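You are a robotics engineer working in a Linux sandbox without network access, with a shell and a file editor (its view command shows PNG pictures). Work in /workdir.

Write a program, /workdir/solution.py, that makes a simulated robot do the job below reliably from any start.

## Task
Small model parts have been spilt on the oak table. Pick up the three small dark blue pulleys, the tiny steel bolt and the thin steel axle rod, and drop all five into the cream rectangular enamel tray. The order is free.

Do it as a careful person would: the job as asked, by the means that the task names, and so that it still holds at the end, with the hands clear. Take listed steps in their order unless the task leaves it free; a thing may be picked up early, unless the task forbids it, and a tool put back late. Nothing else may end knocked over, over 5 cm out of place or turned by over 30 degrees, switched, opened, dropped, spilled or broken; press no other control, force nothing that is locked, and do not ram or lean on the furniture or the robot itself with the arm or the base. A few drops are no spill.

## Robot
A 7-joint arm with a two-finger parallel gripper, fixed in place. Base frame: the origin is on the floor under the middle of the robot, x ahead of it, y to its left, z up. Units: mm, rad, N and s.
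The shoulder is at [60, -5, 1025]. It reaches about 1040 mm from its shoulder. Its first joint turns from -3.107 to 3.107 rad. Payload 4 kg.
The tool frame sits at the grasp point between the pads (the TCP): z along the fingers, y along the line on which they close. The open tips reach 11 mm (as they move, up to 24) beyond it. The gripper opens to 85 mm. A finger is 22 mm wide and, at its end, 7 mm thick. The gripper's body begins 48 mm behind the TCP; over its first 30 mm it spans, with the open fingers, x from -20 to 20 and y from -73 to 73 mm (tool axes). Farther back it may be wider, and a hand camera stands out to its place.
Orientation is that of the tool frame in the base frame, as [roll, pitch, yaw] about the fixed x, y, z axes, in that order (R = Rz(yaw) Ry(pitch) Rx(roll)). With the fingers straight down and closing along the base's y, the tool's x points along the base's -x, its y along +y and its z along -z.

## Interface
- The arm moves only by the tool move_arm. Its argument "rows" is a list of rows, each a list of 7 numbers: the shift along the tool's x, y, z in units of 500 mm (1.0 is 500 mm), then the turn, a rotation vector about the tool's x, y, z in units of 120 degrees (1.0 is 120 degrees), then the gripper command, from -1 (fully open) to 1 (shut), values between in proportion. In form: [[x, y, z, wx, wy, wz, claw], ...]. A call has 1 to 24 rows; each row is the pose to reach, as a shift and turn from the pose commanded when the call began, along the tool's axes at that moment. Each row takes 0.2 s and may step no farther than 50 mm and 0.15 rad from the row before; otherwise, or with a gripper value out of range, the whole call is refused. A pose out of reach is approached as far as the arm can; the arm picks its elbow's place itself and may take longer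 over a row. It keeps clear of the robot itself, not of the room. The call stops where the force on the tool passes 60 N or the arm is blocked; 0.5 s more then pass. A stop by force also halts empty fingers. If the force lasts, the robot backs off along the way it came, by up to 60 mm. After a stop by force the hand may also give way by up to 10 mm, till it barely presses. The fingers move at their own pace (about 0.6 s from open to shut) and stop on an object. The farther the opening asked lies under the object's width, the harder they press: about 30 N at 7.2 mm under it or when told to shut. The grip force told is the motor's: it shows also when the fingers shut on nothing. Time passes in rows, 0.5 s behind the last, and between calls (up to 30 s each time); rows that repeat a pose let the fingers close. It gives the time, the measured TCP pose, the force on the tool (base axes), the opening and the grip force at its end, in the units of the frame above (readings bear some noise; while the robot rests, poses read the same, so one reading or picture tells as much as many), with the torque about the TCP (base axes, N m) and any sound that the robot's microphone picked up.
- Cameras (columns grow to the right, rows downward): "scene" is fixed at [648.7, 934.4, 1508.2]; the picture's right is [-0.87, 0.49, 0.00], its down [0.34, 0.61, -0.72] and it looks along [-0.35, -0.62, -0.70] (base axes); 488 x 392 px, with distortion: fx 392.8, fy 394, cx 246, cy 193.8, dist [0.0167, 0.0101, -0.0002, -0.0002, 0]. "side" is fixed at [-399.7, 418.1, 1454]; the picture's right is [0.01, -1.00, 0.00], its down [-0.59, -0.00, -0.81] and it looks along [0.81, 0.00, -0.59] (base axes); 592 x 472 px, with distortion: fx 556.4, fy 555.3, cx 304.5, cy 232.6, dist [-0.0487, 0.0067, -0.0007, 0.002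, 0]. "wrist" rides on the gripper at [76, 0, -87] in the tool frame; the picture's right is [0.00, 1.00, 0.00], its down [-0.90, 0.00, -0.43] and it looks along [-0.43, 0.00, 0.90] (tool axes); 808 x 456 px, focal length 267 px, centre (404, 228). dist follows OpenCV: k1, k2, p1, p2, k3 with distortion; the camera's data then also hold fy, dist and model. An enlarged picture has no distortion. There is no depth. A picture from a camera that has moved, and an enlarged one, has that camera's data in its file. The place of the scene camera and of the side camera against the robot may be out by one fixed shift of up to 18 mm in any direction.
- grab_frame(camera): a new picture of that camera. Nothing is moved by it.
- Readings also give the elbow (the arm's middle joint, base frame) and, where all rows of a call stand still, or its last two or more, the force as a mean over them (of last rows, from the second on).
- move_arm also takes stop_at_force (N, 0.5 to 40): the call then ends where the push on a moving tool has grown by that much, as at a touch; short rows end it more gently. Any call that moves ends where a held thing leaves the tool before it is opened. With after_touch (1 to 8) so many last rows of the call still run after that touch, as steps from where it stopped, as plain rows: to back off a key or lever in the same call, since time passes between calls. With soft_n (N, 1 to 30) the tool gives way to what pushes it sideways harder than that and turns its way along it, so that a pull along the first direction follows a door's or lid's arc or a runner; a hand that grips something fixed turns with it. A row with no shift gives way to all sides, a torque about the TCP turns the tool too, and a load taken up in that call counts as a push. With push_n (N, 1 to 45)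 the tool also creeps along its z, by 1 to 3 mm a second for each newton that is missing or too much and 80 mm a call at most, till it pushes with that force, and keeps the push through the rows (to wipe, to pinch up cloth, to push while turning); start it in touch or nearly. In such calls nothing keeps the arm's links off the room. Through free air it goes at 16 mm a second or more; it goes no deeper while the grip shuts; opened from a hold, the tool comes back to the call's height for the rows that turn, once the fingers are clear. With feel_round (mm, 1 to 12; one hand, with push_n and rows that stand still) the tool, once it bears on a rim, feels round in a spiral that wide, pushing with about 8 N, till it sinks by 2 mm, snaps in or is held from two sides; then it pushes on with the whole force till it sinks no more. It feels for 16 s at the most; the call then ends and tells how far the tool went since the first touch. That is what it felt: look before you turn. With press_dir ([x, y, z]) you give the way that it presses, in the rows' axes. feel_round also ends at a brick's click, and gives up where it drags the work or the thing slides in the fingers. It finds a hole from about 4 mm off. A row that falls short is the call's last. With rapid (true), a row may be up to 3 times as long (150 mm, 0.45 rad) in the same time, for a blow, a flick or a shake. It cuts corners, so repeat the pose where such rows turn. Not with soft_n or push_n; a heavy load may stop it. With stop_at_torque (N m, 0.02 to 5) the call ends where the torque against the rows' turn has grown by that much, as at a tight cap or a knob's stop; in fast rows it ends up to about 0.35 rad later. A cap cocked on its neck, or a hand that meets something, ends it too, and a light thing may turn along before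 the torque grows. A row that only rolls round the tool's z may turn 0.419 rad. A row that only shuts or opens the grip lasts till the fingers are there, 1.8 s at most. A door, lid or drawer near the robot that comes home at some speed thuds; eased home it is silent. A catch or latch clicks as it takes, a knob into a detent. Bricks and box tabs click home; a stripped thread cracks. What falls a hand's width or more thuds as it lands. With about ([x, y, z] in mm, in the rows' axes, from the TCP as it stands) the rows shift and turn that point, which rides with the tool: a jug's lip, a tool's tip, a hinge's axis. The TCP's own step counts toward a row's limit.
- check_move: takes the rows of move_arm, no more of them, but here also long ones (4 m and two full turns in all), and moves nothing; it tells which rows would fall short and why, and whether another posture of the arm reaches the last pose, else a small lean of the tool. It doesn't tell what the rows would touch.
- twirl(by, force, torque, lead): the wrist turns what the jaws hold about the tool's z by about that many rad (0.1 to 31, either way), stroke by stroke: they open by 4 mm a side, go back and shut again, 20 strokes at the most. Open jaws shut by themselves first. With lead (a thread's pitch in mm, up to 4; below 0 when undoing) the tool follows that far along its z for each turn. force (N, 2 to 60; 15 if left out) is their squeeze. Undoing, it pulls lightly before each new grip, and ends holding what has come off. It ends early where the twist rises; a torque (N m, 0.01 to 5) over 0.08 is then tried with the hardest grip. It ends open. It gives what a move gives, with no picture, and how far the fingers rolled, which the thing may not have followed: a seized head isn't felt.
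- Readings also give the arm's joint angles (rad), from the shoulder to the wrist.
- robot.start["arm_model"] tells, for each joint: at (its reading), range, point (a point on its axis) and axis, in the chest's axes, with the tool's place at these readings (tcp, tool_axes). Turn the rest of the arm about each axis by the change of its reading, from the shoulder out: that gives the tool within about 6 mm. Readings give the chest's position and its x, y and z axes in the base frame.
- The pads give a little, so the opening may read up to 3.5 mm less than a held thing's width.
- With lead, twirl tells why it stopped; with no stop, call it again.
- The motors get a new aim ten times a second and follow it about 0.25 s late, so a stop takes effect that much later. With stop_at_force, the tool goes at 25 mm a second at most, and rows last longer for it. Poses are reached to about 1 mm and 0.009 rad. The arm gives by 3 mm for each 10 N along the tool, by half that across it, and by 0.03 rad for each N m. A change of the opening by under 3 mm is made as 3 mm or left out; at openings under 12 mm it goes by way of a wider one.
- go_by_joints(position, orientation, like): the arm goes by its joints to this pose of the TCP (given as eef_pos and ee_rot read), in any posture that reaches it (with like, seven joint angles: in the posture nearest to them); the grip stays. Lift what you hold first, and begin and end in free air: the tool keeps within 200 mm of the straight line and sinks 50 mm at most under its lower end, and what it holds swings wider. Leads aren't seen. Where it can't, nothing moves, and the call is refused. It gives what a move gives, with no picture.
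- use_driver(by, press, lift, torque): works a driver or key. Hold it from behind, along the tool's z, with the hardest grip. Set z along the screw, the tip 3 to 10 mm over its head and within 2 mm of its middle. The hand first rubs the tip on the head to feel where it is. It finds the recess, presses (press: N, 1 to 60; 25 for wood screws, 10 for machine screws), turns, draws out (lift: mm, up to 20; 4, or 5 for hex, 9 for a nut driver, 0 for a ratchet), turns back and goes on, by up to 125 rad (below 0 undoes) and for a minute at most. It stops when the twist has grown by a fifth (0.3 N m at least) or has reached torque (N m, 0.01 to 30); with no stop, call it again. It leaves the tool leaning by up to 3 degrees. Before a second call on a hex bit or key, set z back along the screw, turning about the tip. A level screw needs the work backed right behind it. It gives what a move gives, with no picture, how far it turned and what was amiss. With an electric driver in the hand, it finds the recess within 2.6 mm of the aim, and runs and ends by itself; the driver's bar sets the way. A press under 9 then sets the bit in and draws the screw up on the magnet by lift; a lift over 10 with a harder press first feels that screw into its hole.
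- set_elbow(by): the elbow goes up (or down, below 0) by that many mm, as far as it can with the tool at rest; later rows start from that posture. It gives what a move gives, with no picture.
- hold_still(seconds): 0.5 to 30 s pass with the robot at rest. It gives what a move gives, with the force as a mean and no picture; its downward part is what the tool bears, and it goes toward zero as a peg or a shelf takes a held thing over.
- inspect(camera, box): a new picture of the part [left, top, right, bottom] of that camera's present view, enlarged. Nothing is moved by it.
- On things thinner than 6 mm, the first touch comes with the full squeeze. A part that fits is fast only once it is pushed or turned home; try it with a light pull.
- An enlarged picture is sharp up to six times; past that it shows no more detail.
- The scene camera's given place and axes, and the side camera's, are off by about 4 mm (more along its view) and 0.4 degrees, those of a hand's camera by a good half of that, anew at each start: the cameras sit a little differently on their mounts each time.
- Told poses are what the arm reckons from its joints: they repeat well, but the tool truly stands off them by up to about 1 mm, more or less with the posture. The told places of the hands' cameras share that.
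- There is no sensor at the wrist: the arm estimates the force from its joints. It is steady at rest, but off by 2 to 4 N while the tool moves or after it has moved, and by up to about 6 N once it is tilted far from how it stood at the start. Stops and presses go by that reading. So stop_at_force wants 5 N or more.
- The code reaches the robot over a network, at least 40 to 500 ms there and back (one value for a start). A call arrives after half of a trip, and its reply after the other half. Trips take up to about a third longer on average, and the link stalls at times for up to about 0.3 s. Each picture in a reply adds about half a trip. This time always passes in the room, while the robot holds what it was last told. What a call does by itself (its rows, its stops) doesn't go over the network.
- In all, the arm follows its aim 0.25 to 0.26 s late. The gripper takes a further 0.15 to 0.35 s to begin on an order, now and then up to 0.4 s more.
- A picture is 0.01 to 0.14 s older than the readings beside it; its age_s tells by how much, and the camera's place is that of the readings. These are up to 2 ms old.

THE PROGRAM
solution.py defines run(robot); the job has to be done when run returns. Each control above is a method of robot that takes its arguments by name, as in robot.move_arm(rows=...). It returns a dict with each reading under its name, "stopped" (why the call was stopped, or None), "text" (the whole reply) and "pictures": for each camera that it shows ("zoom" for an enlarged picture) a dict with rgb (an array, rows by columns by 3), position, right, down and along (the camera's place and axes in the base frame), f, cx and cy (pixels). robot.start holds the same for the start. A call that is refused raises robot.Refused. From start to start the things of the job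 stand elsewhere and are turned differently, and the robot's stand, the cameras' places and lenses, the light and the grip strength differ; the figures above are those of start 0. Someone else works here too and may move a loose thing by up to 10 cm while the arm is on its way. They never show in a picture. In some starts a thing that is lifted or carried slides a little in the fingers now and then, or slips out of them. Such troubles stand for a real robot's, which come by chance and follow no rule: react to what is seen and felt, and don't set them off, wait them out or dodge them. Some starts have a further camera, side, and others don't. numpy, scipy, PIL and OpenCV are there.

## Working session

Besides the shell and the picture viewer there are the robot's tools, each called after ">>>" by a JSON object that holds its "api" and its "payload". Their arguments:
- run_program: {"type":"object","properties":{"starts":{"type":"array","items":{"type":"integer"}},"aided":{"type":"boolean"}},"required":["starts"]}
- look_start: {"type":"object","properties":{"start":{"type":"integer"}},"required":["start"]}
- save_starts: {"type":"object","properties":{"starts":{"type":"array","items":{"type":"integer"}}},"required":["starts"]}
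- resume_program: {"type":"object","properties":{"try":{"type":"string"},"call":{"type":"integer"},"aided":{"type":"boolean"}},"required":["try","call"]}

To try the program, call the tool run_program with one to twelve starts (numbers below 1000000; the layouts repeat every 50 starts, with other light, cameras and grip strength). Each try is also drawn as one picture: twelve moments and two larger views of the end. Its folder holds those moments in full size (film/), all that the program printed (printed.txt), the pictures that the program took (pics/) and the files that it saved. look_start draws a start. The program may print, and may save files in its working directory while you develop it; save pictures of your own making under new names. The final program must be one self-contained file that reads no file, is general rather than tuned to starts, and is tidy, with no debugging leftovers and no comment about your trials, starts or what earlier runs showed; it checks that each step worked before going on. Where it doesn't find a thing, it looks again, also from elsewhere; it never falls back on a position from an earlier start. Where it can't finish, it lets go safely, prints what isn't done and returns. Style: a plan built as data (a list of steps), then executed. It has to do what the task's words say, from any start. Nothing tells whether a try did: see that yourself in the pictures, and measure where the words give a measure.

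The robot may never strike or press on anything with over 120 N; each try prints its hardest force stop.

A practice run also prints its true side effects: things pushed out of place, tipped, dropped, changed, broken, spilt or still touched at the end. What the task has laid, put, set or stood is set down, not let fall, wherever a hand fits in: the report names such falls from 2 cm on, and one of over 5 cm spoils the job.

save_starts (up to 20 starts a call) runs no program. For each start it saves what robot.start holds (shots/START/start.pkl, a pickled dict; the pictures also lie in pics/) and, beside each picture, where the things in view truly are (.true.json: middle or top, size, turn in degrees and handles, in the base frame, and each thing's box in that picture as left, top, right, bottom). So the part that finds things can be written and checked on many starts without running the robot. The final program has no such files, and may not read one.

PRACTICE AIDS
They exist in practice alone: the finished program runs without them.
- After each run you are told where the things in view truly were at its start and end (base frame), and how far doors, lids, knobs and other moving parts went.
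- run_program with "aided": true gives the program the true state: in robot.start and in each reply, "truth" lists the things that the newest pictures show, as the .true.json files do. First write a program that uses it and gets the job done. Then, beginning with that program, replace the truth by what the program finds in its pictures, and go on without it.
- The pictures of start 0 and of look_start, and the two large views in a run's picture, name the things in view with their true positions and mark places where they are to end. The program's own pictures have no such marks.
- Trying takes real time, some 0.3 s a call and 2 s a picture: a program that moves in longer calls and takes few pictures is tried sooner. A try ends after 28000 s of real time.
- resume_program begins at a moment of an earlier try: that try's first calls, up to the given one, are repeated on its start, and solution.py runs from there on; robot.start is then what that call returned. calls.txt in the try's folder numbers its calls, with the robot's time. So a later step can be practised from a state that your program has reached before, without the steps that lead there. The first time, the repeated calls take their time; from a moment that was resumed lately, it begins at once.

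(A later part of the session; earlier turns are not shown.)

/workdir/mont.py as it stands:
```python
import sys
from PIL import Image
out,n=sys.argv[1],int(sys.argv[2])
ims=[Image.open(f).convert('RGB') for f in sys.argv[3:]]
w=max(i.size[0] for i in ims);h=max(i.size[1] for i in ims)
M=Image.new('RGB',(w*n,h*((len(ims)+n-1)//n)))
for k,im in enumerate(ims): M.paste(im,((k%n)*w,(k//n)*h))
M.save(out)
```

View /workdir/v/a.png

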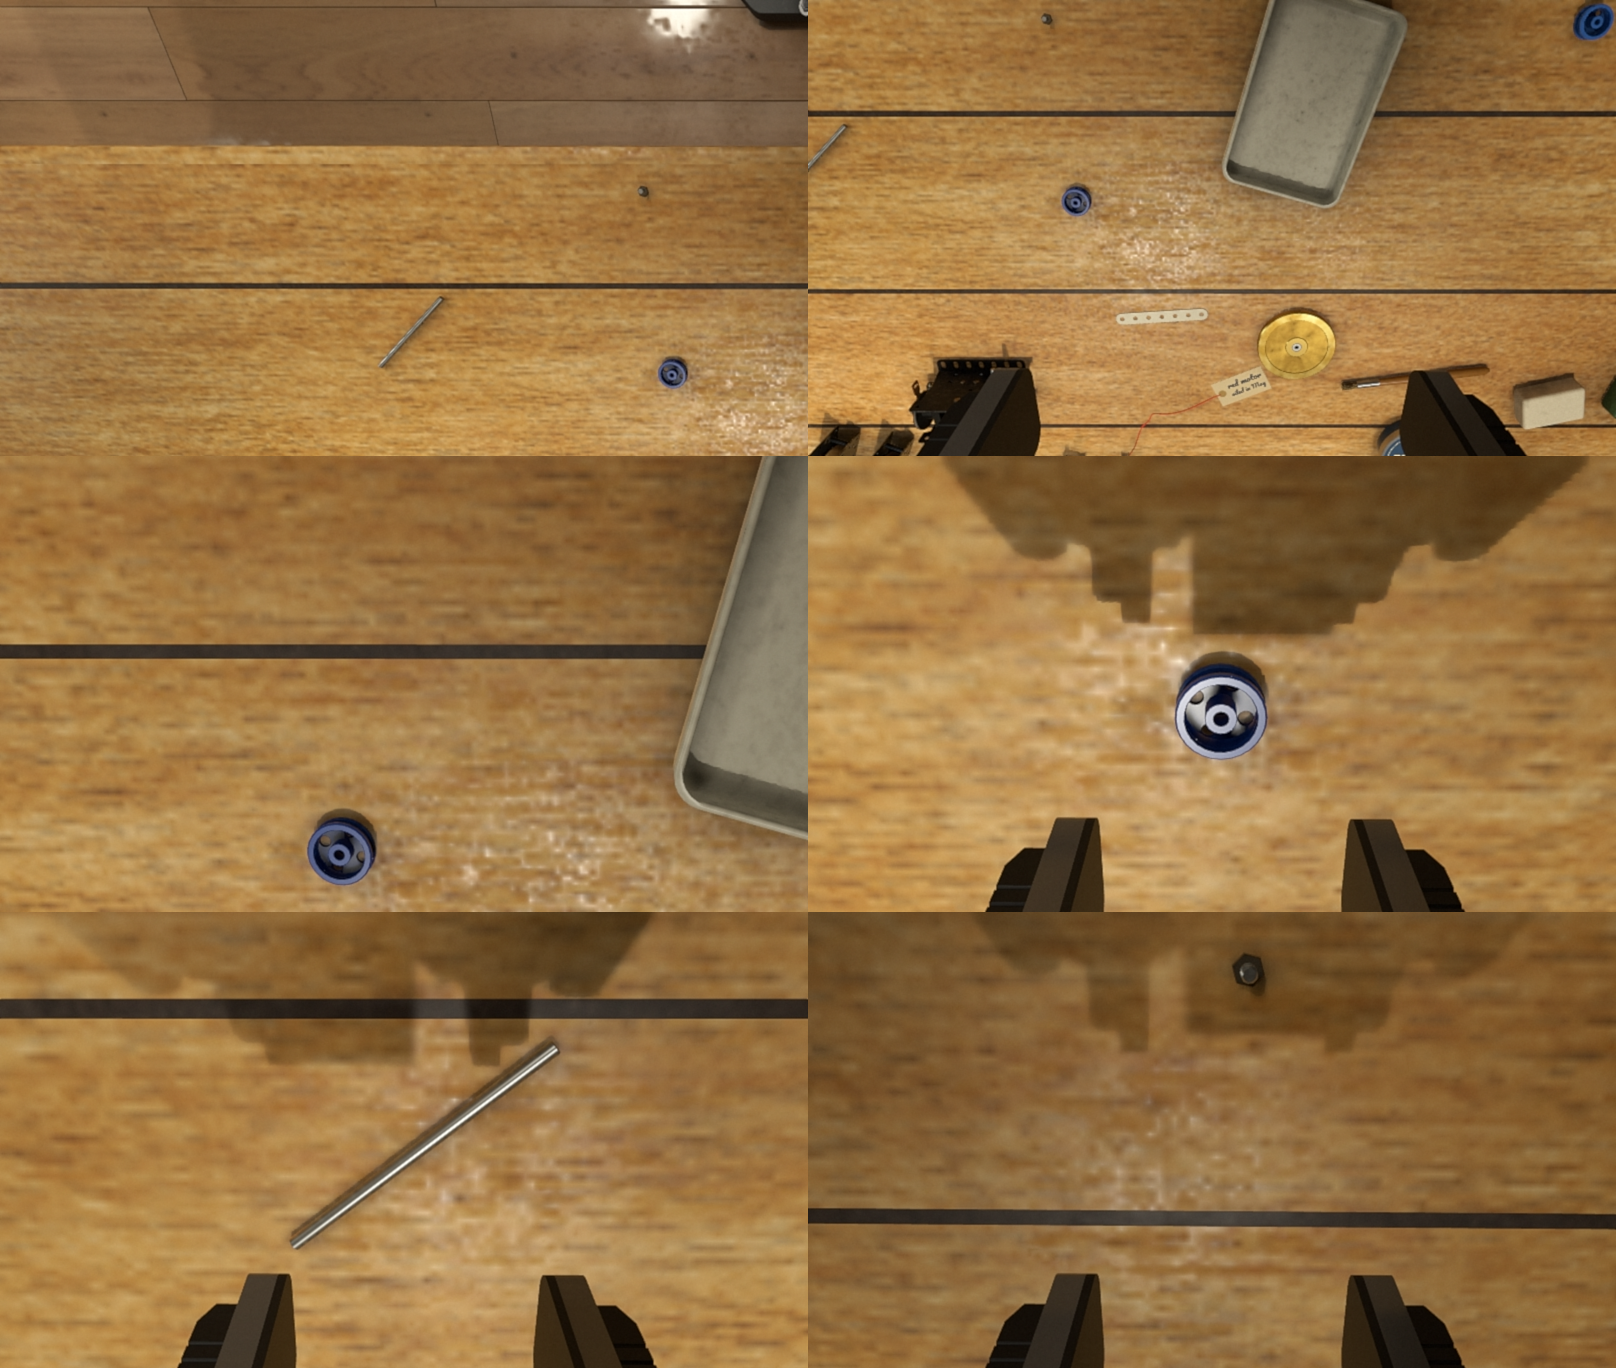

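```bash
cd /workdir; mkdir -p dev; cat > dev/aided1.py <<'E'
import json
import numpy as np
from scipy.spatial.transform import Rotation

TIP = 24.0
OPEN = 85.0
CAMERA = np.array([76.0, 0.0, -87.0])
TZ = 760.0

def unit(a): return np.array([np.cos(a), np.sin(a)])
def wrap(a, period=2*np.pi): return (a + period/2) % period - period/2

class Arm:
    def __init__(self, robot):
        self.robot = robot
        self.state = robot.start
        model = robot.start['arm_model']
        pts = np.array(model['point'])
        self.shoulder = np.array(robot.start['chest position']) + [pts[0][0], pts[0][1], pts[1][2]]
        self.stretch = np.linalg.norm(pts[3]-pts[1]) + np.linalg.norm(pts[5]-pts[3]) - 6
        self.hand = np.linalg.norm(np.array(model['tcp'])-pts[5]) + TIP
        self.gap = OPEN
        self.sync()
        h = np.arctan2(self.axes[1,0], self.axes[0,0])
        ref = self.bearing(self.tip) + self.state['joint angles'][6]
        self.heading = ref + wrap(h-ref)
        self.lean = 0.
    def sync(self):
        self.axes = Rotation.from_euler('xyz', self.state['ee_rot']).as_matrix()
        self.tip = np.array(self.state['eef_pos']) + TIP*self.axes[:,2]
    def felt_tip(self):
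        return np.array(self.state['eef_pos']) + TIP*Rotation.from_euler('xyz', self.state['ee_rot']).as_matrix()[:,2]
    def bearing(self, p): return np.arctan2(p[1]-self.shoulder[1], p[0]-self.shoulder[0])
    def least_lean(self, tip):
        r = np.linalg.norm(tip[:2]-self.shoulder[:2]); dz = tip[2]-self.shoulder[2]
        a = np.radians(np.arange(0, 60, 0.1))
        d = np.hypot(r-self.hand*np.sin(a), dz+self.hand*np.cos(a))
        return a[np.argmax(d <= max(self.stretch, d.min()))]
    def frame(self, tip, heading, lean=0.):
        lean = max(lean, self.least_lean(tip))
        ax = np.append(unit(self.bearing(tip)-np.pi/2), 0)
        return (Rotation.from_rotvec(lean*ax)*Rotation.from_euler('z', heading)).as_matrix() @ np.diag([1.,-1,-1])
    def move(self, tip, heading=None, lean=0., gap=None, step=45., settle=1, **kw):
        tip = np.array(tip, float)
        heading = self.heading if heading is None else heading
        if gap is not None: self.gap = gap
        t0, h0, l0 = self.tip, self.heading, self.lean
        n = max(1, int(np.ceil(np.linalg.norm(tip-t0)/step)))
        while True:
            f = np.arange(1, n+1)/n
            way = [(t0+(tip-t0)*s, h0+(heading-h0)*s, l0+(lean-l0)*s) for s in f]
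            fr = [self.axes]+[self.frame(*w) for w in way]
            tcp = [t-TIP*R[:,2] for t,R in zip([t0]+[w[0] for w in way], fr)]
            if all(np.linalg.norm(tcp[i+1]-tcp[i]) < 49 and Rotation.from_matrix(fr[i].T@fr[i+1]).magnitude() < .14 for i in range(n)): break
            n += 1
        idx = list(range(1, n+1)) + [n]*settle
        for k in range(0, len(idx), 20):
            part = idx[k:k+20]
            R0, p0 = self.axes, self.tip-TIP*self.axes[:,2]
            rows = [[*(R0.T@(tcp[i]-p0)/500), *(Rotation.from_matrix(R0.T@fr[i]).as_rotvec()/np.radians(120)), 1-2*self.gap/OPEN] for i in part]
            self.state = r = self.robot.move_arm(rows=np.array(rows).tolist(), **kw)
            self.tip, self.heading, self.lean = way[part[-1]-1]; self.axes = fr[part[-1]]
            err = self.felt_tip()-self.tip
            print(f"t={r['time_s']} to {np.round(self.tip,1)} h={np.degrees(self.heading):.0f} lean={np.degrees(np.arccos(-self.axes[2,2].clip(-1,1))):.1f} err={np.round(err,1)} gap={r['finger_gap']} gf={r['grasp_force']} F={r['wrist_force']} q={np.round(r['joint angles'],2).tolist()} {r['stopped'] or ''}", [l for l in r['text'].split('\n') if ':' not in l])
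            if r['stopped'] or np.linalg.norm(err) > 5:
                self.sync(); h = np.arctan2(self.axes[1,0], self.axes[0,0]); self.heading += wrap(h-self.heading)
                return False
        return True

def run(robot):
    arm = Arm(robot)
    log = []; known = {}
    def note(r, tag):
        log.append(dict(tag=tag, truth=r['truth'], pos=[p['position'].tolist() for p in r['pictures'].values()], gap=arm.state['finger_gap']))
        json.dump(log, open('log.json','w'))
        for nm in set(t['name'] for t in r['truth']):
            known[nm] = [t for t in r['truth'] if t['name']==nm]
    def camera_over(xy, H, heading, lean):
        tip = np.array([*xy, TZ+H-111])
        for _ in range(4):
            R = arm.frame(tip, heading, lean)
            tip = np.array([*xy, TZ+H]) - R@(CAMERA-[0,0,TIP])
        arm.move(tip, heading, lean)
    note(robot.start, 'start'); log.clear()
    U, V = unit(np.radians(-45)), unit(np.radians(45))
    camera_over(V*560+U*60, 470, np.radians(45), np.radians(20))
    note(robot.grab_frame(camera='wrist'), 'overview')
    for u in (-280, 90, 460):
        camera_over(V*580+U*u, 430, np.radians(45), np.radians(20))
        for box in ([259,0,549,164],[259,140,549,304]):
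            note(robot.inspect(camera='wrist', box=box), 'tile')
    tray = known['enamel parts tray'][0]
    todo = [('axle', known['medium steel axle'][0])]+[('pulley', t) for t in known['small blue pulley']]+[('bolt', t) for t in known.get('small steel bolt', [])]
    slots = [(0,24),(-48,-12),(-16,-12),(16,-12),(48,-12)]
    for (kind, t), slot in zip(todo, slots):
        print('---', kind, t)
        c = np.array(t['centre'][:2]); b = arm.bearing(c)
        h = b + wrap(np.radians(t['yaw']+90)-b, np.pi) if kind=='axle' else b
        gap = dict(axle=18, pulley=42, bolt=24)[kind]
        arm.move([*arm.tip[:2], max(arm.tip[2], TZ+90)], lean=arm.lean)
        arm.move([*(c-30*unit(h)), TZ+90], h, gap=gap)
        note(robot.inspect(camera='wrist', box=[260,100,548,262]), 'close_'+kind)
        nm = t['name']; t = min(known[nm], key=lambda x: np.linalg.norm(np.array(x['centre'][:2])-c)); c = np.array(t['centre'][:2])
        if kind=='axle':
            h = b + wrap(np.radians(t['yaw']+90)-b, np.pi)
            if arm.least_lean(np.array([*c,TZ]))>0: c = c-25*unit(h)
        arm.move([*c, TZ+20], h)
        note(robot.inspect(camera='wrist', box=[304,190,504,303]), 'low_'+kind)
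        arm.move([*c, TZ-3], h, step=2.5, settle=0, stop_at_force=6)
        if kind=='axle':
            drop = 7*abs(arm.axes[2,1])+.5
            arm.move(arm.tip-[0,0,drop], gap=0, settle=4)
        else:
            arm.move(arm.tip+[0,0,1.5]); arm.move(arm.tip, gap=0, settle=3)
        arm.move([*c, TZ+50], step=15)
        tc = np.array(tray['centre'][:2]); ta = np.radians(tray['yaw']); bt = arm.bearing(tc)
        ht = bt + wrap(ta-bt, np.pi)
        arm.move([*tc, TZ+50], ht, step=30)
        note(robot.grab_frame(camera='wrist'), 'carry_'+kind)
        tray = known['enamel parts tray'][0]; tc = np.array(tray['centre'][:2]); ta = np.radians(tray['yaw'])
        p = tc+slot[0]*unit(ta)+slot[1]*unit(ta+np.pi/2)
        arm.move([*p, TZ+35], ht)
        arm.move([*p, TZ+7], step=5, stop_at_force=7)
        arm.move(arm.tip, gap=max(13, arm.state['finger_gap']+9), settle=3)
        arm.move([*p, TZ+60])
        hv = bt+wrap(ta+np.pi/2-bt, np.pi)
        camera_over(tc+25*unit(hv), 260, hv, 0)
        note(robot.inspect(camera='wrist', box=[250,50,558,224]), 'tray_'+kind)
E
cp dev/aided1.py solution.py
```

```text
(no output)
```

>>> {"api": "run_program", "payload": {"starts": [2], "aided": true}}

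```text
start 2: the program ran to its end; ended at 144 s after 95 calls; force stops 0; side effects: none; picture: runs/004_start2/film.png
truly, at the start (base frame, mm): small blue pulley middle [467.0, 603.0, 765.0], turned 130.0 degrees; enamel parts tray middle [527.0, 352.0, 772.0], turned 143.0 degrees; small blue pulley middle [556.0, 229.0, 765.0], turned 45.0 degrees; small blue pulley middle [334.0, 495.0, 765.0], turned 62.0 degrees; medium steel axle middle [810.0, 234.0, 762.0], turned -142.0 degrees
truly, at the end (base frame, mm): small blue pulley middle [571.0, 332.0, 769.0], turned 35.0 degrees; enamel parts tray middle [527.0, 352.0, 772.0], turned 143.0 degrees; small blue pulley middle [546.0, 350.0, 769.0], turned -15.0 degrees; small blue pulley middle [520.0, 370.0, 769.0], turned -14.0 degrees; small steel bolt middle [577.0, 215.0, 763.0], turned 46.0 degrees; medium steel axle middle [814.0, 237.0, 762.0], turned 38.0 degrees; medium perforated strip middle [647.0, 506.0, 761.0], turned -41.0 degrees; knurled brush cap middle [807.0, 444.0, 814.0], turned -45.0 degrees; brass flywheel middle [576.0, 619.0, 764.0], turned -45.0 degrees; electric motor shaft middle [806.0, 443.0, 792.0], turned to 0.0 degrees (shut 0.0, open 360.0); tie-on ticket middle [650.0, 619.0, 760.0], turned 160.0 degrees; electric motor middle [835.0, 433.0, 792.0], turned -45.0 degrees; electric motor reversing lever middle [863.0, 399.0, 799.0], turned to 0.0 degrees (shut 0.0, open 28.0); red thread middle [734.0, 592.0, 763.0]; brown motor brake lever middle [840.0, 553.0, 808.0], turned to -0.0 degrees (shut 0.0, open 20.0); red motor brake lever middle [800.0, 595.0, 788.0], turned to -0.0 degrees (shut 0.0, open 14.0)
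truly, parts that move: electric motor reversing lever turns from 0 (shut) to 28 (open) degrees: 0 at the start, 0 to 0 on the way, 0 at the end; electric motor shaft turns from 0 (shut) to 360 (open) degrees: 0 at the start, 0 to 0 on the way, 0 at the end; nickel motor brake lever turns from 0 (shut) to 20 (open) degrees: -0 at the start, -0 to -0 on the way, -0 at the end; nickel motor reversing lever turns from 0 (shut) to 24 (open) degrees: -0 at the start, -0 to -0 on the way, -0 at the end; crackle black clockwork motor drive shaft turns from 0 (shut) to 360 (open) degrees: 0 at the start, 0 to 0 on the way, 0 at the end; smooth black clockwork motor drive shaft turns from 0 (shut) to 360 (open) degrees: 0 at the start, 0 to 0 on the way, 0 at the end; red motor brake lever turns from 0 (shut) to 14 (open) degrees: -0 at the start, -0 to -0 on the way, -0 at the end; brown motor brake lever turns from 0 (shut) to 20 (open) degrees: -0 at the start, -0 to -0 on the way, -0 at the end
=118.6 to [496.3 311.3 909. ] h=53 lean=0.0 err=[-1.2 -1.1 -1.2] gap=31.3 gf=0.0 F=[1.0, 0.0, -1.5] q=[0.24, 0.73, -0.71, 1.34, 0.48, 1.24, -0.05]  []
--- bolt {'name': 'small steel bolt', 'centre': [580.0, 202.0, 764.0], 'size': [8.0, 7.0, 9.0], 'yaw': -33.0, 'tilt': 0, 'foot_top_z': [760.0, 769.0]}
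t=120.0 to [496.3 311.3 909. ] h=53 lean=0.0 err=[-1.1 -1.  -1.4] gap=31.3 gf=0.1 F=[1.1, -0.1, -1.5] q=[0.24, 0.73, -0.71, 1.34, 0.48, 1.24, -0.05]  []
t=121.7 to [552.  191.1 850. ] h=21 lean=0.0 err=[-1.8 -0.8 -1.9] gap=24.4 gf=0.1 F=[1.3, -1.7, -0.1] q=[0.04, 0.75, -0.56, 1.46, 0.42, 1.06, -0.33]  []
t=123.2 to [580. 202. 780.] h=21 lean=0.0 err=[-2.2 -0.8 -2.3] gap=24.4 gf=0.1 F=[0.5, -1.4, 0.1] q=[0.09, 0.91, -0.52, 1.4, 0.49, 0.97, -0.35]  []
t=126.3 to [580. 202. 757.] h=21 lean=0.0 err=[-1.8 -0.5  3.4] gap=24.4 gf=0.0 F=[0.2, -1.3, 1.7] q=[0.1, 0.93, -0.5, 1.41, 0.5, 0.93, -0.36] stopped in row 10: the force on the tool changed by as much as was asked; the commanded pose now lies on the row's line, as far along as the tool got []
t=127.4 to [578.2 201.5 761.9] h=21 lean=0.0 err=[ 0.2 -0.  -0.2] gap=24.4 gf=0.1 F=[0.8, -1.9, -0.5] q=[0.1, 0.92, -0.5, 1.42, 0.5, 0.92, -0.37]  []
t=129.5 to [578.2 201.5 761.9] h=21 lean=0.0 err=[0.6 0.6 1.5] gap=3.7 gf=33.8 F=[1.7, -1.4, 3.1] q=[0.1, 0.92, -0.5, 1.42, 0.5, 0.93, -0.37]  []
t=130.9 to [580. 202. 810.] h=21 lean=0.0 err=[-0.1 -0.1  0.1] gap=0.0 gf=27.5 F=[1.0, -0.2, -1.4] q=[0.09, 0.86, -0.52, 1.38, 0.46, 1.03, -0.34] stopped in row 5: the held thing left the tool; the commanded pose is now the measured one []
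t=133.4 to [527. 352. 810.] h=-37 lean=0.0 err=[0.1 0.2 0. ] gap=0.0 gf=27.0 F=[0.2, -1.7, 0.0] q=[0.52, 0.86, -0.24, 1.25, 0.21, 1.05, -1.43]  []
t=135.0 to [495.9 390.5 795. ] h=-37 lean=0.0 err=[-0.3  0.2 -0.8] gap=0.0 gf=27.0 F=[0.8, -1.9, 0.5] q=[0.6, 0.89, -0.25, 1.26, 0.23, 1.02, -1.53]  []
t=137.1 to [495.9 390.5 767. ] h=-37 lean=0.0 err=[-0.1 -0.1 -0.2] gap=0.0 gf=27.4 F=[1.4, -0.8, 0.8] q=[0.61, 0.92, -0.24, 1.29, 0.23, 0.96, -1.53]  []
t=139.0 to [495.9 390.5 767. ] h=-37 lean=0.0 err=[-0.1  0.  -0.1] gap=12.9 gf=0.0 F=[1.3, -0.9, 0.7] q=[0.61, 0.92, -0.24, 1.29, 0.23, 0.96, -1.53]  []
t=140.2 to [495.9 390.5 820. ] h=-37 lean=0.0 err=[-0.3 -0.3  0.2] gap=12.9 gf=0.1 F=[-0.1, -0.9, -0.1] q=[0.61, 0.85, -0.24, 1.24, 0.21, 1.07, -1.51]  []
t=143.5 to [496.3 311.3 909. ] h=53 lean=0.0 err=[ 0.3 -0.4  0.4] gap=12.9 gf=0.0 F=[0.4, -1.3, -1.5] q=[0.25, 0.73, -0.68, 1.33, 0.45, 1.24, -0.02]  []
```

```bash
cd /workdir; sed -e 's/ q=\[[^]]*\]//' -e 's/; the commanded.*//' runs/004_start2/printed.txt | head -34 | cut -c1-220; ls runs/004_start2/pics/*.png | tr '\n' ' ' | sed 's/runs.004_start2.pics.//g'
```

```text
t=4.5 to [ 415.9  328.7 1099.7] h=45 lean=20.0 err=[ 0.5  0.3 -0.2] gap=85.1 gf=0.1 F=[0.5, -1.4, 0.0]  []
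t=7.6 to [ 165.7  595.5 1064.4] h=45 lean=20.0 err=[-0.2 -0.1 -0.8] gap=85.1 gf=0.0 F=[1.0, -2.3, -1.1]  []
t=10.8 to [ 453.   319.6 1059.8] h=45 lean=20.0 err=[ 0.8 -0.4 -0.1] gap=85.1 gf=0.1 F=[0.7, -0.4, -0.3]  []
t=14.1 to [ 723.    33.2 1066.4] h=45 lean=20.0 err=[ 1.2 -0.8 -0.4] gap=85.1 gf=0.1 F=[-0.3, -1.4, -0.1]  []
--- axle {'name': 'medium steel axle', 'centre': [810.0, 234.0, 762.0], 'size': [4.0, 90.0, 4.0], 'yaw': -142.0, 'tilt': 0, 'foot_top_z': [760.0, 764.0]}
t=15.7 to [ 723.    33.2 1066.4] h=45 lean=20.0 err=[ 0.2 -0.6 -0. ] gap=85.1 gf=0.0 F=[-0.6, -0.9, -0.5]  []
t=19.2 to [791.5 257.6 850. ] h=-52 lean=10.8 err=[-0.1 -0.2 -0.8] gap=17.9 gf=0.0 F=[0.9, -1.0, -1.4]  []
t=20.8 to [794.6 253.7 780. ] h=-52 lean=9.2 err=[-0.4 -1.  -0.4] gap=17.9 gf=0.0 F=[-0.2, -0.6, -0.6]  []
t=23.9 to [794.6 253.7 757. ] h=-52 lean=8.8 err=[ 0.3 -1.1  6.5] gap=17.9 gf=0.4 F=[0.2, -0.3, 1.0] stopped in row 10: the force on the tool changed by as much as was asked
t=25.6 to [795.  252.6 762. ] h=-52 lean=8.8 err=[-0.2  0.3  1.9] gap=0.0 gf=30.5 F=[-0.4, -0.7, 2.8]  []
t=27.4 to [794.6 253.7 810. ] h=-52 lean=9.9 err=[-0.1  0.6 -0.7] gap=0.0 gf=30.1 F=[1.2, -0.4, 0.3]  []
t=30.3 to [527. 352. 810.] h=-37 lean=0.0 err=[-0.6  1.4 -0.9] gap=0.0 gf=30.5 F=[0.6, -1.2, 0.5]  []
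t=31.7 to [512.6 332.8 795. ] h=-37 lean=0.0 err=[ 0.3  1.5 -0.2] gap=0.0 gf=30.7 F=[1.4, -1.0, 0.1]  []
t=33.8 to [512.6 332.8 767. ] h=-37 lean=0.0 err=[ 0.1  1.1 -0.9] gap=0.0 gf=31.1 F=[0.3, -1.6, 1.0]  []
t=35.6 to [512.6 332.8 767. ] h=-37 lean=0.0 err=[ 0.1  1.1 -0.9] gap=12.9 gf=0.2 F=[0.2, -1.4, 0.9]  []
t=37.0 to [512.6 332.8 820. ] h=-37 lean=0.0 err=[-0.1  1.2 -0.9] gap=12.9 gf=0.0 F=[0.7, -0.8, -0.7]  []
t=40.2 to [496.3 311.3 909. ] h=53 lean=0.0 err=[ 0.1  1.3 -0.4] gap=12.9 gf=0.1 F=[2.2, -2.2, -1.7]  []
--- pulley {'name': 'small blue pulley', 'centre': [467.0, 603.0, 765.0], 'size': [24.0, 24.0, 10.0], 'yaw': 130.0, 'tilt': 0, 'foot_top_z': [760.0, 770.0]}
t=41.6 to [496.3 311.3 909. ] h=53 lean=0.0 err=[-0.   1.5 -0.6] gap=12.9 gf=0.1 F=[2.2, -1.8, -1.6]  []
t=44.1 to [450.2 578.1 850. ] h=56 lean=0.0 err=[ 0.4  1.7 -1.8] gap=42.1 gf=0.0 F=[-0.3, -1.4, -0.6]  []
t=45.8 to [467. 603. 780.] h=56 lean=0.7 err=[ 0.4  1.  -1.7] gap=42.1 gf=0.0 F=[0.5, -1.3, -0.3]  []
t=49.1 to [467. 603. 757.] h=56 lean=0.2 err=[1.1 1.3 2.1] gap=42.1 gf=0.1 F=[0.5, -2.2, 1.4] stopped in row 10: the force on the tool changed by as much as was asked
t=50.2 to [468.1 604.3 760.6] h=56 lean=0.6 err=[-1.6 -0.6 -0.4] gap=42.1 gf=0.1 F=[0.4, -0.8, 0.0]  []
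t=52.3 to [468.1 604.3 760.6] h=56 lean=0.6 err=[-0.7 -0.4  0.5] gap=22.8 gf=37.5 F=[-0.1, 0.0, 0.8]  []
t=54.0 to [467. 603. 810.] h=56 lean=1.4 err=[-0.6 -0.2 -0.7] gap=22.8 gf=37.4 F=[1.1, -0.8, -0.7]  []
t=57.3 to [527. 352. 810.] h=-37 lean=0.0 err=[-1.2 -0.7 -0.8] gap=22.8 gf=38.0 F=[0.0, -0.7, -0.4]  []
t=58.9 to [572.6 332.7 795. ] h=-37 lean=0.0 err=[-0.9 -0.4 -1.5] gap=22.8 gf=38.2 F=[0.6, -0.5, 0.3]  []
t=60.9 to [572.6 332.7 767. ] h=-37 lean=0.0 err=[-0.9 -0.3 -0.9] gap=22.8 gf=38.0 F=[0.2, -0.9, -0.3]  []
t=62.8 to [572.6 332.7 767. ] h=-37 lean=0.0 err=[-1.  -0.4 -1. ] gap=32.0 gf=0.0 F=[0.2, -0.9, -0.1]  []
t=64.1 to [572.6 332.7 820. ] h=-37 lean=0.0 err=[-1.7 -0.6 -0.7] gap=32.0 gf=0.1 F=[0.5, -1.4, -0.6]  []
t=67.4 to [496.3 311.3 909. ] h=53 lean=0.0 err=[-0.9 -0.6 -0.6] gap=32.0 gf=0.0 F=[1.3, -0.9, -1.5]  []
--- pulley {'name': 'small blue pulley', 'centre': [556.0, 229.0, 765.0], 'size': [24.0, 24.0, 10.0], 'yaw': 45.0, 'tilt': 0, 'foot_top_z': [760.0, 770.0]}
t=68.8 to [496.3 311.3 909. ] h=53 lean=0.0 err=[-0.9 -0.5 -0.9] gap=32.0 gf=0.0 F=[1.3, -0.7, -1.5]  []
t=70.4 to [528.8 216.4 850. ] h=25 lean=0.0 err=[-1.7 -1.3 -1.8] gap=42.1 gf=0.0 F=[1.0, -0.4, -0.3]  []
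000_scene.png 000_side.png 000_wrist.png 002_wrist.png 005_zoom.png 006_zoom.png 008_zoom.png 009_zoom.png 012_zoom.png 013_zoom.png 017_zoom.png 019_zoom.png 025_wrist.png 033_zoom.png 037_zoom.png 039_zoom.png 047_wrist.png 054_zoom.png 058_zoom.png 060_zoom.png 068_wrist.png 076_zoom.png 079_zoom.png 082_zoom.png 089_wrist.png 097_zoom.png 100_zoom.png 102_zoom.png 110_wrist.png 117_zoom.png 
```

```bash
cd /workdir; P=runs/004_start2/pics; python3 mont.py v/a.png 2 $P/002_wrist.png $P/008_zoom.png $P/019_zoom.png $P/102_zoom.png $P/047_wrist.png $P/117_zoom.png
```

```text
(no output)
```

View /workdir/v/a.png

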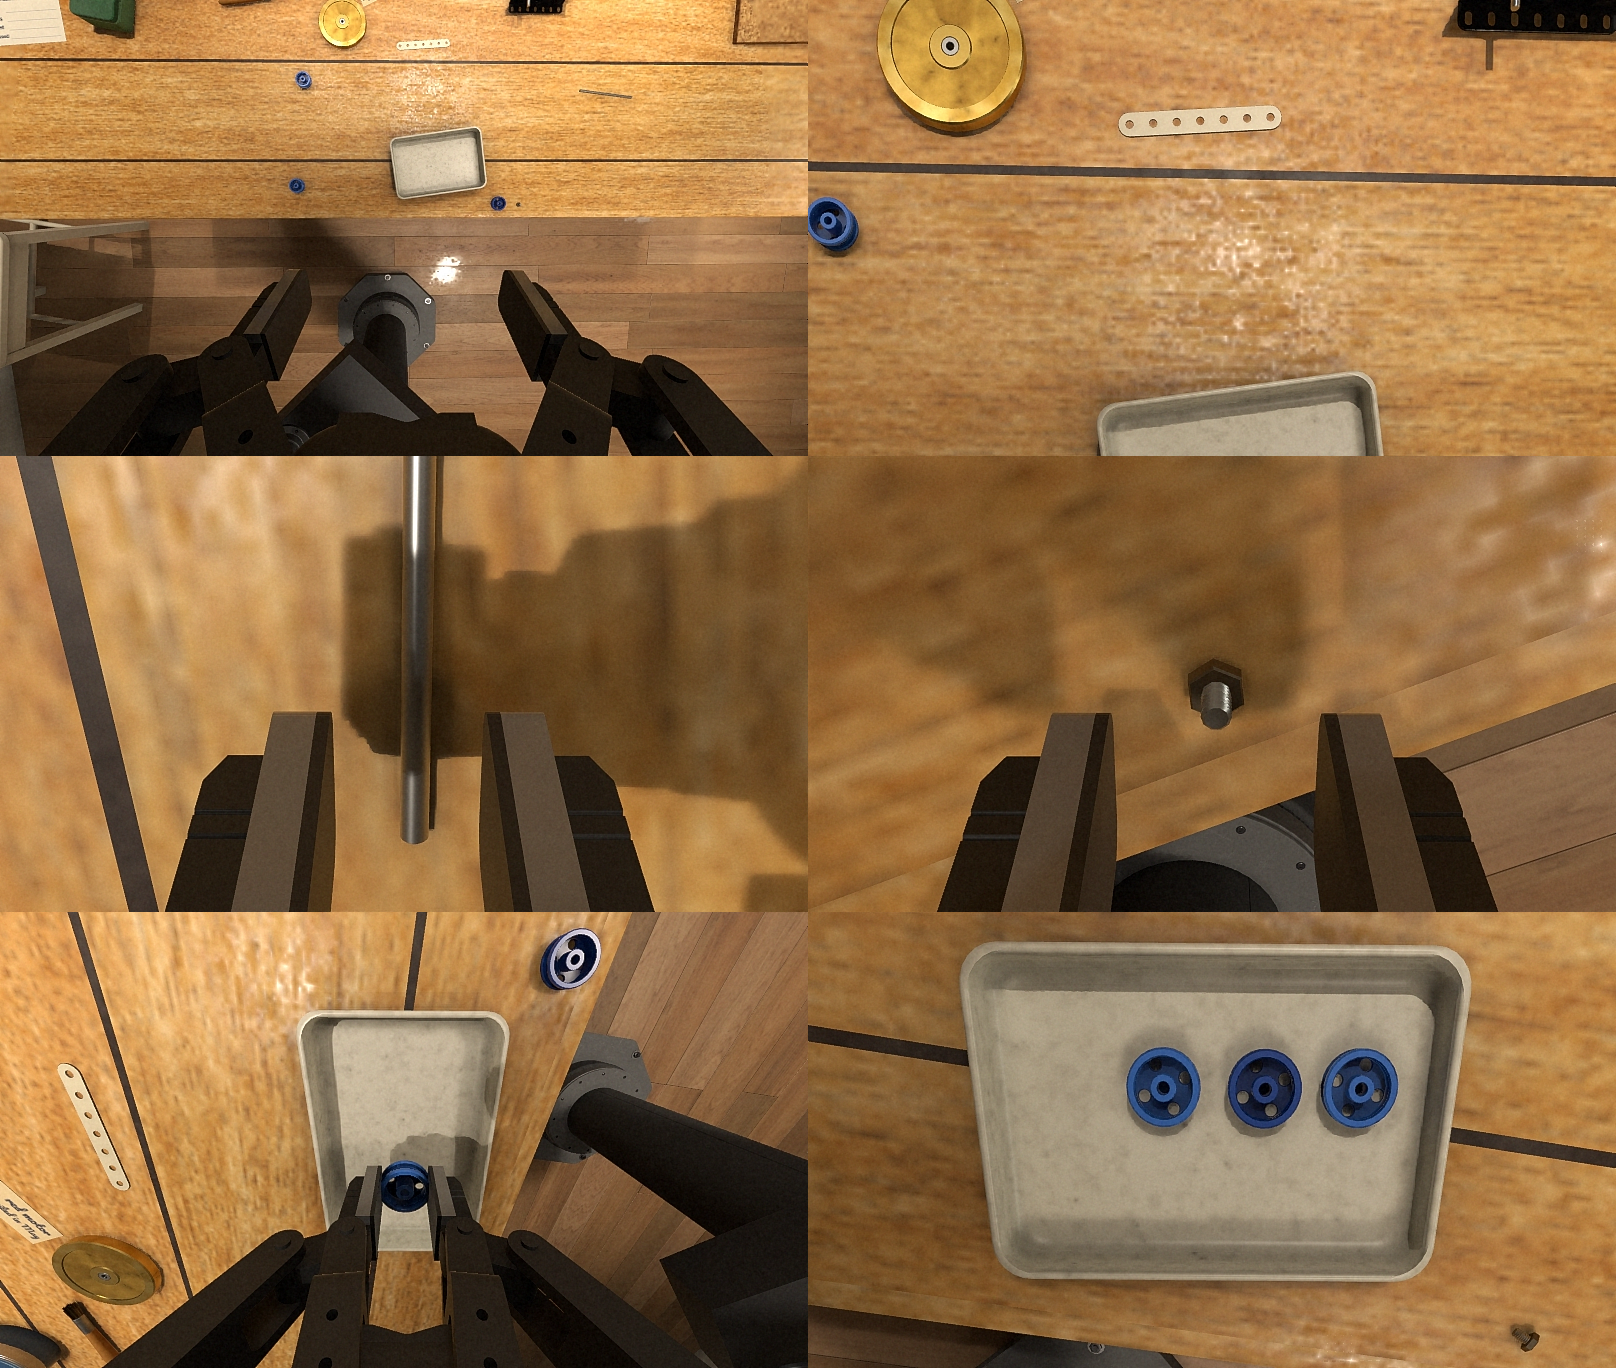

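```bash
cd /workdir; python3 - <<'E'
s=open('dev/aided1.py').read()
lib=s[:s.index('def run(robot)')]
lib=lib.replace(""" q={np.round(r['joint angles'],2).tolist()} {r['stopped'] or ''}", [l for l in r['text'].split('\\n') if ':' not in l])""",""" {(r['stopped'] or '')[:45]}") if self.verbose else 0""")
lib=lib.replace("class Arm:\n","class Arm:\n    verbose=False\n")
lib=lib.replace("""                return False
        return True""","""                return False
            self.tip = self.tip + 0.3*err
            m = Rotation.from_euler('xyz', r['ee_rot']).as_matrix()
            self.axes = self.axes @ Rotation.from_rotvec(0.3*Rotation.from_matrix(self.axes.T@m).as_rotvec()).as_matrix()
        return True""")
open('dev/lib1.py','w').write(lib)
E
cat dev/lib1.py - > solution.py <<'E'
def run(robot):
    arm=Arm(robot)
    def st(tag):
        r=arm.state; R=Rotation.from_euler('xyz', r['ee_rot']).as_matrix()
        print(tag, 'tip',np.round(arm.felt_tip(),1), 'cmd %.1f'%arm.tip[2],'gap',r['finger_gap'],'gf',r['grasp_force'],'F',r['wrist_force'],'tilt x,y',np.round(np.degrees(R[2,:2]),1),(r['stopped'] or '')[:40])
    c=np.array([600,280.]); h=arm.bearing(c)
    arm.move([*c,TZ+30],h)
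    for g in (0,5,10,18,30,42):
        arm.move([*c,TZ+8],gap=g,settle=3); st('pre')
        arm.move([*c,TZ-5],step=1.5,settle=0,stop_at_force=6); st('touch %d'%g)
    arm.move([*c,TZ+5],gap=18,settle=3)
    for z in (2,1,0,-1,-2,-3):
        arm.move([*c,TZ+z],settle=2); st('z%d'%z)
    arm.move([*c,TZ-1],settle=2); st('z')
    for g in (12,8,4,0):
        arm.move(arm.tip,gap=g,settle=3); st('g%d'%g)
    arm.move([*c,TZ+30],gap=18)
    def axle():
        t=[t for t in robot.grab_frame(camera='wrist')['truth'] if 'axle' in t['name']][0]
        return np.array(t['centre'][:2]), np.radians(t['yaw']+90)
    arm.move([672,200,TZ+80])
    for lean,press in ((0,0),(0,-1),(5,0),(8,0),(8,1),(11,0)):
        c,a=axle(); b=arm.bearing(c); h=b+wrap(a-b,np.pi); L=np.radians(lean)
        print('== lean',lean,'press',press,c,np.degrees(wrap(h-b)).round())
        arm.move([*c,TZ+12],h,L,gap=16)
        arm.move([*c,TZ-5],h,L,step=1.5,settle=0,stop_at_force=6); st('touch')
        arm.move(arm.tip-[0,0,press],h,L,gap=0,settle=4); st('closed')
        z=arm.tip[2]
        arm.move([*c,TZ+25],h,L,step=10); st('lifted')
        arm.move([*c,z+1.5],h,L,step=10); arm.move(arm.tip,h,L,gap=16,settle=3)
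        arm.move([*c,TZ+70],h,L)
E
```

```text
(no output)
```

>>> {"api": "run_program", "payload": {"starts": [0], "aided": true}}

```text
start 0: the program ran to its end; ended at 114 s after 76 calls; force stops 0; side effects: none; picture: runs/005_start0/film.png
truly, at the start (base frame, mm): small blue pulley middle [162.0, 562.0, 765.0], turned 12.0 degrees; enamel parts tray middle [350.0, 452.0, 772.0], turned 29.0 degrees; small blue pulley middle [543.0, 376.0, 765.0], turned 110.0 degrees; small blue pulley middle [167.0, 704.0, 765.0], turned -143.0 degrees; medium steel axle middle [672.0, 200.0, 762.0], turned 84.0 degrees
truly, at the end (base frame, mm): small blue pulley middle [162.0, 562.0, 765.0], turned 12.0 degrees; enamel parts tray middle [350.0, 452.0, 772.0], turned 29.0 degrees; small blue pulley middle [543.0, 376.0, 765.0], turned 110.0 degrees; small blue pulley middle [167.0, 704.0, 765.0], turned -143.0 degrees; medium steel axle middle [673.0, 213.0, 762.0], turned 85.0 degrees; electric motor reversing lever middle [792.0, 399.0, 799.0], turned to 0.0 degrees (shut 0.0, open 28.0); outer terminal nut middle [791.0, 393.0, 774.0], turned to -0.0 degrees (shut 0.0, open 360.0); outer terminal nut neck middle [788.0, 395.0, 774.0], slid to 0.0 (shut 0.0, open 1.0); knurled brush cap middle [737.0, 444.0, 814.0], turned -45.0 degrees; inner terminal nut middle [804.0, 406.0, 774.0], turned to 0.0 degrees (shut 0.0, open 360.0); electric motor shaft middle [736.0, 443.0, 792.0], turned to 0.0 degrees (shut 0.0, open 360.0); inner terminal nut neck middle [801.0, 408.0, 774.0], slid to 0.0 (shut 0.0, open 1.0); electric motor middle [765.0, 433.0, 792.0], turned -45.0 degrees; medium perforated strip middle [576.0, 506.0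, 761.0], turned -41.0 degrees; nickel motor brake lever middle [811.0, 499.0, 808.0], turned to -0.0 degrees (shut 0.0, open 20.0); smooth black clockwork motor middle [958.0, 380.0, 798.0], turned 20.0 degrees
truly, parts that move: electric motor shaft turns from 0 (shut) to 360 (open) degrees: 0 at the start, 0 to 0 on the way, 0 at the end; nickel motor brake lever turns from 0 (shut) to 20 (open) degrees: -0 at the start, -0 to -0 on the way, -0 at the end; brown motor brake lever turns from 0 (shut) to 20 (open) degrees: -0 at the start, -0 to -0 on the way, -0 at the end; nickel motor reversing lever turns from 0 (shut) to 24 (open) degrees: -0 at the start, -0 to -0 on the way, -0 at the end; red motor brake lever turns from 0 (shut) to 14 (open) degrees: -0 at the start, -0 to -0 on the way, -0 at the end; crackle black clockwork motor drive shaft turns from 0 (shut) to 360 (open) degrees: 0 at the start, 0 to 0 on the way, 0 at the end; smooth black clockwork motor drive shaft turns from 0 (shut) to 360 (open) degrees: 0 at the start, 0 to 0 on the way, 0 at the end; electric motor reversing lever turns from 0 (shut) to 28 (open) degrees: 0 at the start, 0 to 0 on the way, 0 at the end
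g8 tip [600.4 280.3 760.1] cmd 759.7 gap 8.1 gf 0.1 F [-1.4, -0.3, 4.9] tilt x,y [0.3 0. ] 
g4 tip [600.2 280.9 760.1] cmd 759.8 gap 3.7 gf 0.1 F [-1.3, -0.1, 6.8] tilt x,y [ 0.1 -0. ] 
g0 tip [600.6 279.7 759.9] cmd 759.9 gap 0.0 gf 23.7 F [-0.7, -0.9, 5.9] tilt x,y [ 0.1 -0. ] 
== lean 0 press 0 [672. 200.] -24.0
touch tip [672.  200.5 760.4] cmd 760.4 gap 14.8 gf 0.8 F [-0.8, -0.7, 1.7] tilt x,y [-0.1 -0.1] stopped in row 11: the force on the tool
closed tip [672.1 200.5 760.4] cmd 760.4 gap 4.1 gf 26.3 F [-0.5, -0.7, 0.9] tilt x,y [-0.1 -0.1] 
lifted tip [671.4 199.2 784.8] cmd 784.9 gap 4.1 gf 26.2 F [-0.9, 0.0, -2.0] tilt x,y [0.3 0.1] 
== lean 0 press -1 [672. 200.] -24.0
touch tip [671.6 199.8 760.2] cmd 760.2 gap 15.9 gf 0.0 F [0.1, 0.2, -0.1] tilt x,y [-0.   0.1] stopped in row 12: the force on the tool
closed tip [672.3 200.1 763.7] cmd 762.0 gap 0.0 gf 23.7 F [-0.5, 0.7, 3.0] tilt x,y [0.1 0.1] 
lifted tip [672.7 199.3 784.8] cmd 784.9 gap 0.0 gf 23.9 F [-0.4, 1.4, -2.5] tilt x,y [0.1 0.1] 
== lean 5 press 0 [672. 206.] -25.0
touch tip [672.  205.8 761.5] cmd 761.5 gap 15.9 gf 0.2 F [-1.1, -0.1, 1.0] tilt x,y [ 4.6 -2. ] stopped in row 11: the force on the tool
closed tip [672.1 205.8 761.5] cmd 761.5 gap 4.1 gf 25.8 F [-0.7, -0.1, 0.0] tilt x,y [ 4.6 -2. ] 
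lifted tip [671.9 205.5 784.9] cmd 785.0 gap 4.1 gf 25.6 F [0.0, -0.8, -2.0] tilt x,y [ 4.6 -2. ] 
== lean 8 press 0 [672. 206.] -25.0
touch tip [671.9 206.1 762.3] cmd 762.3 gap 15.9 gf 0.5 F [-1.1, 0.1, 1.7] tilt x,y [ 6.9 -3.2] stopped in row 11: the force on the tool
closed tip [672.1 206.1 762.4] cmd 762.3 gap 3.7 gf 26.1 F [-0.9, -0.1, 1.0] tilt x,y [ 7.6 -3.4] 
lifted tip [672.2 206.2 785. ] cmd 785.0 gap 3.7 gf 25.4 F [-1.2, 0.3, -1.5] tilt x,y [ 7.6 -3.4] 
== lean 8 press 1 [672. 205.] -25.0
touch tip [671.7 204.9 762.3] cmd 762.3 gap 15.9 gf 0.3 F [-0.5, 1.0, 2.1] tilt x,y [ 7.3 -3.4] stopped in row 10: the force on the tool
closed tip [671.9 204.9 761.8] cmd 761.5 gap 4.1 gf 25.5 F [-0.1, -0.1, 2.1] tilt x,y [ 7.3 -3.4] 
lifted tip [672.4 205.3 784.9] cmd 785.0 gap 4.1 gf 25.7 F [0.1, 0.0, -2.5] tilt x,y [ 7.3 -3.4] 
== lean 11 press 0 [672. 205.] -24.0
touch tip [671.4 204.6 763.1] cmd 763.1 gap 15.9 gf 0.1 F [-1.1, -0.7, 1.0] tilt x,y [ 9.7 -4.3] stopped in row 10: the force on the tool
closed tip [672.6 204.9 765.7] cmd 763.9 gap 0.0 gf 24.1 F [-1.3, 0.2, 3.6] tilt x,y [10.4 -4.6] 
lifted tip [672. 205. 784.] cmd 784.7 gap 0.0 gf 24.4 F [-0.3, 1.0, -1.4] tilt x,y [10.4 -4.5]
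```

```bash
cd /workdir; cat $(ls -d runs/* | tail -1)/printed.txt
```

```text
pre tip [599.9 279.7 767.8] cmd 767.9 gap 0.0 gf 24.3 F [-0.5, 0.2, -1.2] tilt x,y [0. 0.] 
touch 0 tip [600.1 279.9 760. ] cmd 760.0 gap 0.0 gf 24.5 F [0.2, 0.9, 0.8] tilt x,y [0. 0.] stopped in row 9: the force on the tool 
pre tip [600.3 280.  767.6] cmd 767.9 gap 5.9 gf 0.0 F [-1.0, 0.3, -1.8] tilt x,y [0. 0.] 
touch 5 tip [599.7 279.8 760.3] cmd 760.3 gap 5.9 gf 0.0 F [-0.1, 1.6, 1.8] tilt x,y [0. 0.] stopped in row 7: the force on the tool 
pre tip [600.1 280.2 767.8] cmd 767.9 gap 10.0 gf 0.1 F [-0.4, 0.4, -1.2] tilt x,y [0. 0.] 
touch 10 tip [600.1 280.1 760.3] cmd 760.3 gap 10.0 gf 0.0 F [-0.4, 0.4, -0.1] tilt x,y [0. 0.] stopped in row 9: the force on the tool 
pre tip [600.1 280.1 768.2] cmd 768.1 gap 18.1 gf 0.1 F [-0.4, 0.4, -1.9] tilt x,y [0. 0.] 
touch 18 tip [600.2 280.5 760.3] cmd 760.3 gap 18.1 gf 0.1 F [-0.7, 0.4, -0.3] tilt x,y [0. 0.] stopped in row 9: the force on the tool 
pre tip [599.8 280.1 767.5] cmd 767.9 gap 30.0 gf 0.0 F [-0.6, 0.6, -2.5] tilt x,y [0. 0.] 
touch 30 tip [599.7 279.5 759.6] cmd 759.6 gap 30.0 gf 0.0 F [-1.1, -0.2, -0.2] tilt x,y [-0.1  0. ] stopped in row 9: the force on the tool 
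pre tip [600.3 280.7 768.2] cmd 768.1 gap 42.2 gf 0.1 F [0.1, 0.0, -1.4] tilt x,y [ 0.3 -0.3] 
touch 42 tip [600.  280.2 758.4] cmd 758.4 gap 42.2 gf 0.5 F [-0.6, 0.2, 1.9] tilt x,y [ 0.3 -0.2] stopped in row 9: the force on the tool 
z2 tip [599.9 280.2 762.3] cmd 762.1 gap 18.1 gf 0.1 F [-0.8, 0.6, -0.4] tilt x,y [-0.1 -0. ] 
z1 tip [599.9 280.2 761.1] cmd 761.0 gap 18.1 gf 0.0 F [-0.8, 0.7, 0.2] tilt x,y [-0.1 -0. ] 
z0 tip [600.1 280.  760.2] cmd 760.1 gap 18.1 gf 0.2 F [-1.2, 1.0, 0.2] tilt x,y [-0.1 -0. ] 
z-1 tip [600.7 280.1 760.1] cmd 759.3 gap 18.1 gf 0.0 F [-2.3, 0.9, 2.7] tilt x,y [-0.1 -0. ] 
z-2 tip [600.7 280.  760.1] cmd 758.6 gap 18.1 gf 0.0 F [-3.4, 0.2, 5.6] tilt x,y [-0.1 -0. ] 
z-3 tip [600.7 280.  760.1] cmd 757.9 gap 18.1 gf 0.0 F [-3.8, 0.0, 7.2] tilt x,y [-0.1 -0. ] 
z tip [600.7 280.1 760.1] cmd 759.3 gap 18.1 gf 0.0 F [-1.9, 0.1, 5.3] tilt x,y [ 0. -0.] 
g12 tip [600.5 280.  760.1] cmd 759.6 gap 12.9 gf 0.1 F [-3.1, -0.9, 5.6] tilt x,y [0.1 0. ] 
g8 tip [600.4 280.3 760.1] cmd 759.7 gap 8.1 gf 0.1 F [-1.4, -0.3, 4.9] tilt x,y [0.3 0. ] 
g4 tip [600.2 280.9 760.1] cmd 759.8 gap 3.7 gf 0.1 F [-1.3, -0.1, 6.8] tilt x,y [ 0.1 -0. ] 
g0 tip [600.6 279.7 759.9] cmd 759.9 gap 0.0 gf 23.7 F [-0.7, -0.9, 5.9] tilt x,y [ 0.1 -0. ] 
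== lean 0 press 0 [672. 200.] -24.0
touch tip [672.  200.5 760.4] cmd 760.4 gap 14.8 gf 0.8 F [-0.8, -0.7, 1.7] tilt x,y [-0.1 -0.1] stopped in row 11: the force on the tool
closed tip [672.1 200.5 760.4] cmd 760.4 gap 4.1 gf 26.3 F [-0.5, -0.7, 0.9] tilt x,y [-0.1 -0.1] 
lifted tip [671.4 199.2 784.8] cmd 784.9 gap 4.1 gf 26.2 F [-0.9, 0.0, -2.0] tilt x,y [0.3 0.1] 
== lean 0 press -1 [672. 200.] -24.0
touch tip [671.6 199.8 760.2] cmd 760.2 gap 15.9 gf 0.0 F [0.1, 0.2, -0.1] tilt x,y [-0.   0.1] stopped in row 12: the force on the tool
closed tip [672.3 200.1 763.7] cmd 762.0 gap 0.0 gf 23.7 F [-0.5, 0.7, 3.0] tilt x,y [0.1 0.1] 
lifted tip [672.7 199.3 784.8] cmd 784.9 gap 0.0 gf 23.9 F [-0.4, 1.4, -2.5] tilt x,y [0.1 0.1] 
== lean 5 press 0 [672. 206.] -25.0
touch tip [672.  205.8 761.5] cmd 761.5 gap 15.9 gf 0.2 F [-1.1, -0.1, 1.0] tilt x,y [ 4.6 -2. ] stopped in row 11: the force on the tool
closed tip [672.1 205.8 761.5] cmd 761.5 gap 4.1 gf 25.8 F [-0.7, -0.1, 0.0] tilt x,y [ 4.6 -2. ] 
lifted tip [671.9 205.5 784.9] cmd 785.0 gap 4.1 gf 25.6 F [0.0, -0.8, -2.0] tilt x,y [ 4.6 -2. ] 
== lean 8 press 0 [672. 206.] -25.0
touch tip [671.9 206.1 762.3] cmd 762.3 gap 15.9 gf 0.5 F [-1.1, 0.1, 1.7] tilt x,y [ 6.9 -3.2] stopped in row 11: the force on the tool
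closed tip [672.1 206.1 762.4] cmd 762.3 gap 3.7 gf 26.1 F [-0.9, -0.1, 1.0] tilt x,y [ 7.6 -3.4] 
lifted tip [672.2 206.2 785. ] cmd 785.0 gap 3.7 gf 25.4 F [-1.2, 0.3, -1.5] tilt x,y [ 7.6 -3.4] 
== lean 8 press 1 [672. 205.] -25.0
touch tip [671.7 204.9 762.3] cmd 762.3 gap 15.9 gf 0.3 F [-0.5, 1.0, 2.1] tilt x,y [ 7.3 -3.4] stopped in row 10: the force on the tool
closed tip [671.9 204.9 761.8] cmd 761.5 gap 4.1 gf 25.5 F [-0.1, -0.1, 2.1] tilt x,y [ 7.3 -3.4] 
lifted tip [672.4 205.3 784.9] cmd 785.0 gap 4.1 gf 25.7 F [0.1, 0.0, -2.5] tilt x,y [ 7.3 -3.4] 
== lean 11 press 0 [672. 205.] -24.0
touch tip [671.4 204.6 763.1] cmd 763.1 gap 15.9 gf 0.1 F [-1.1, -0.7, 1.0] tilt x,y [ 9.7 -4.3] stopped in row 10: the force on the tool
closed tip [672.6 204.9 765.7] cmd 763.9 gap 0.0 gf 24.1 F [-1.3, 0.2, 3.6] tilt x,y [10.4 -4.6] 
lifted tip [672. 205. 784.] cmd 784.7 gap 0.0 gf 24.4 F [-0.3, 1.0, -1.4] tilt x,y [10.4 -4.5] 
```

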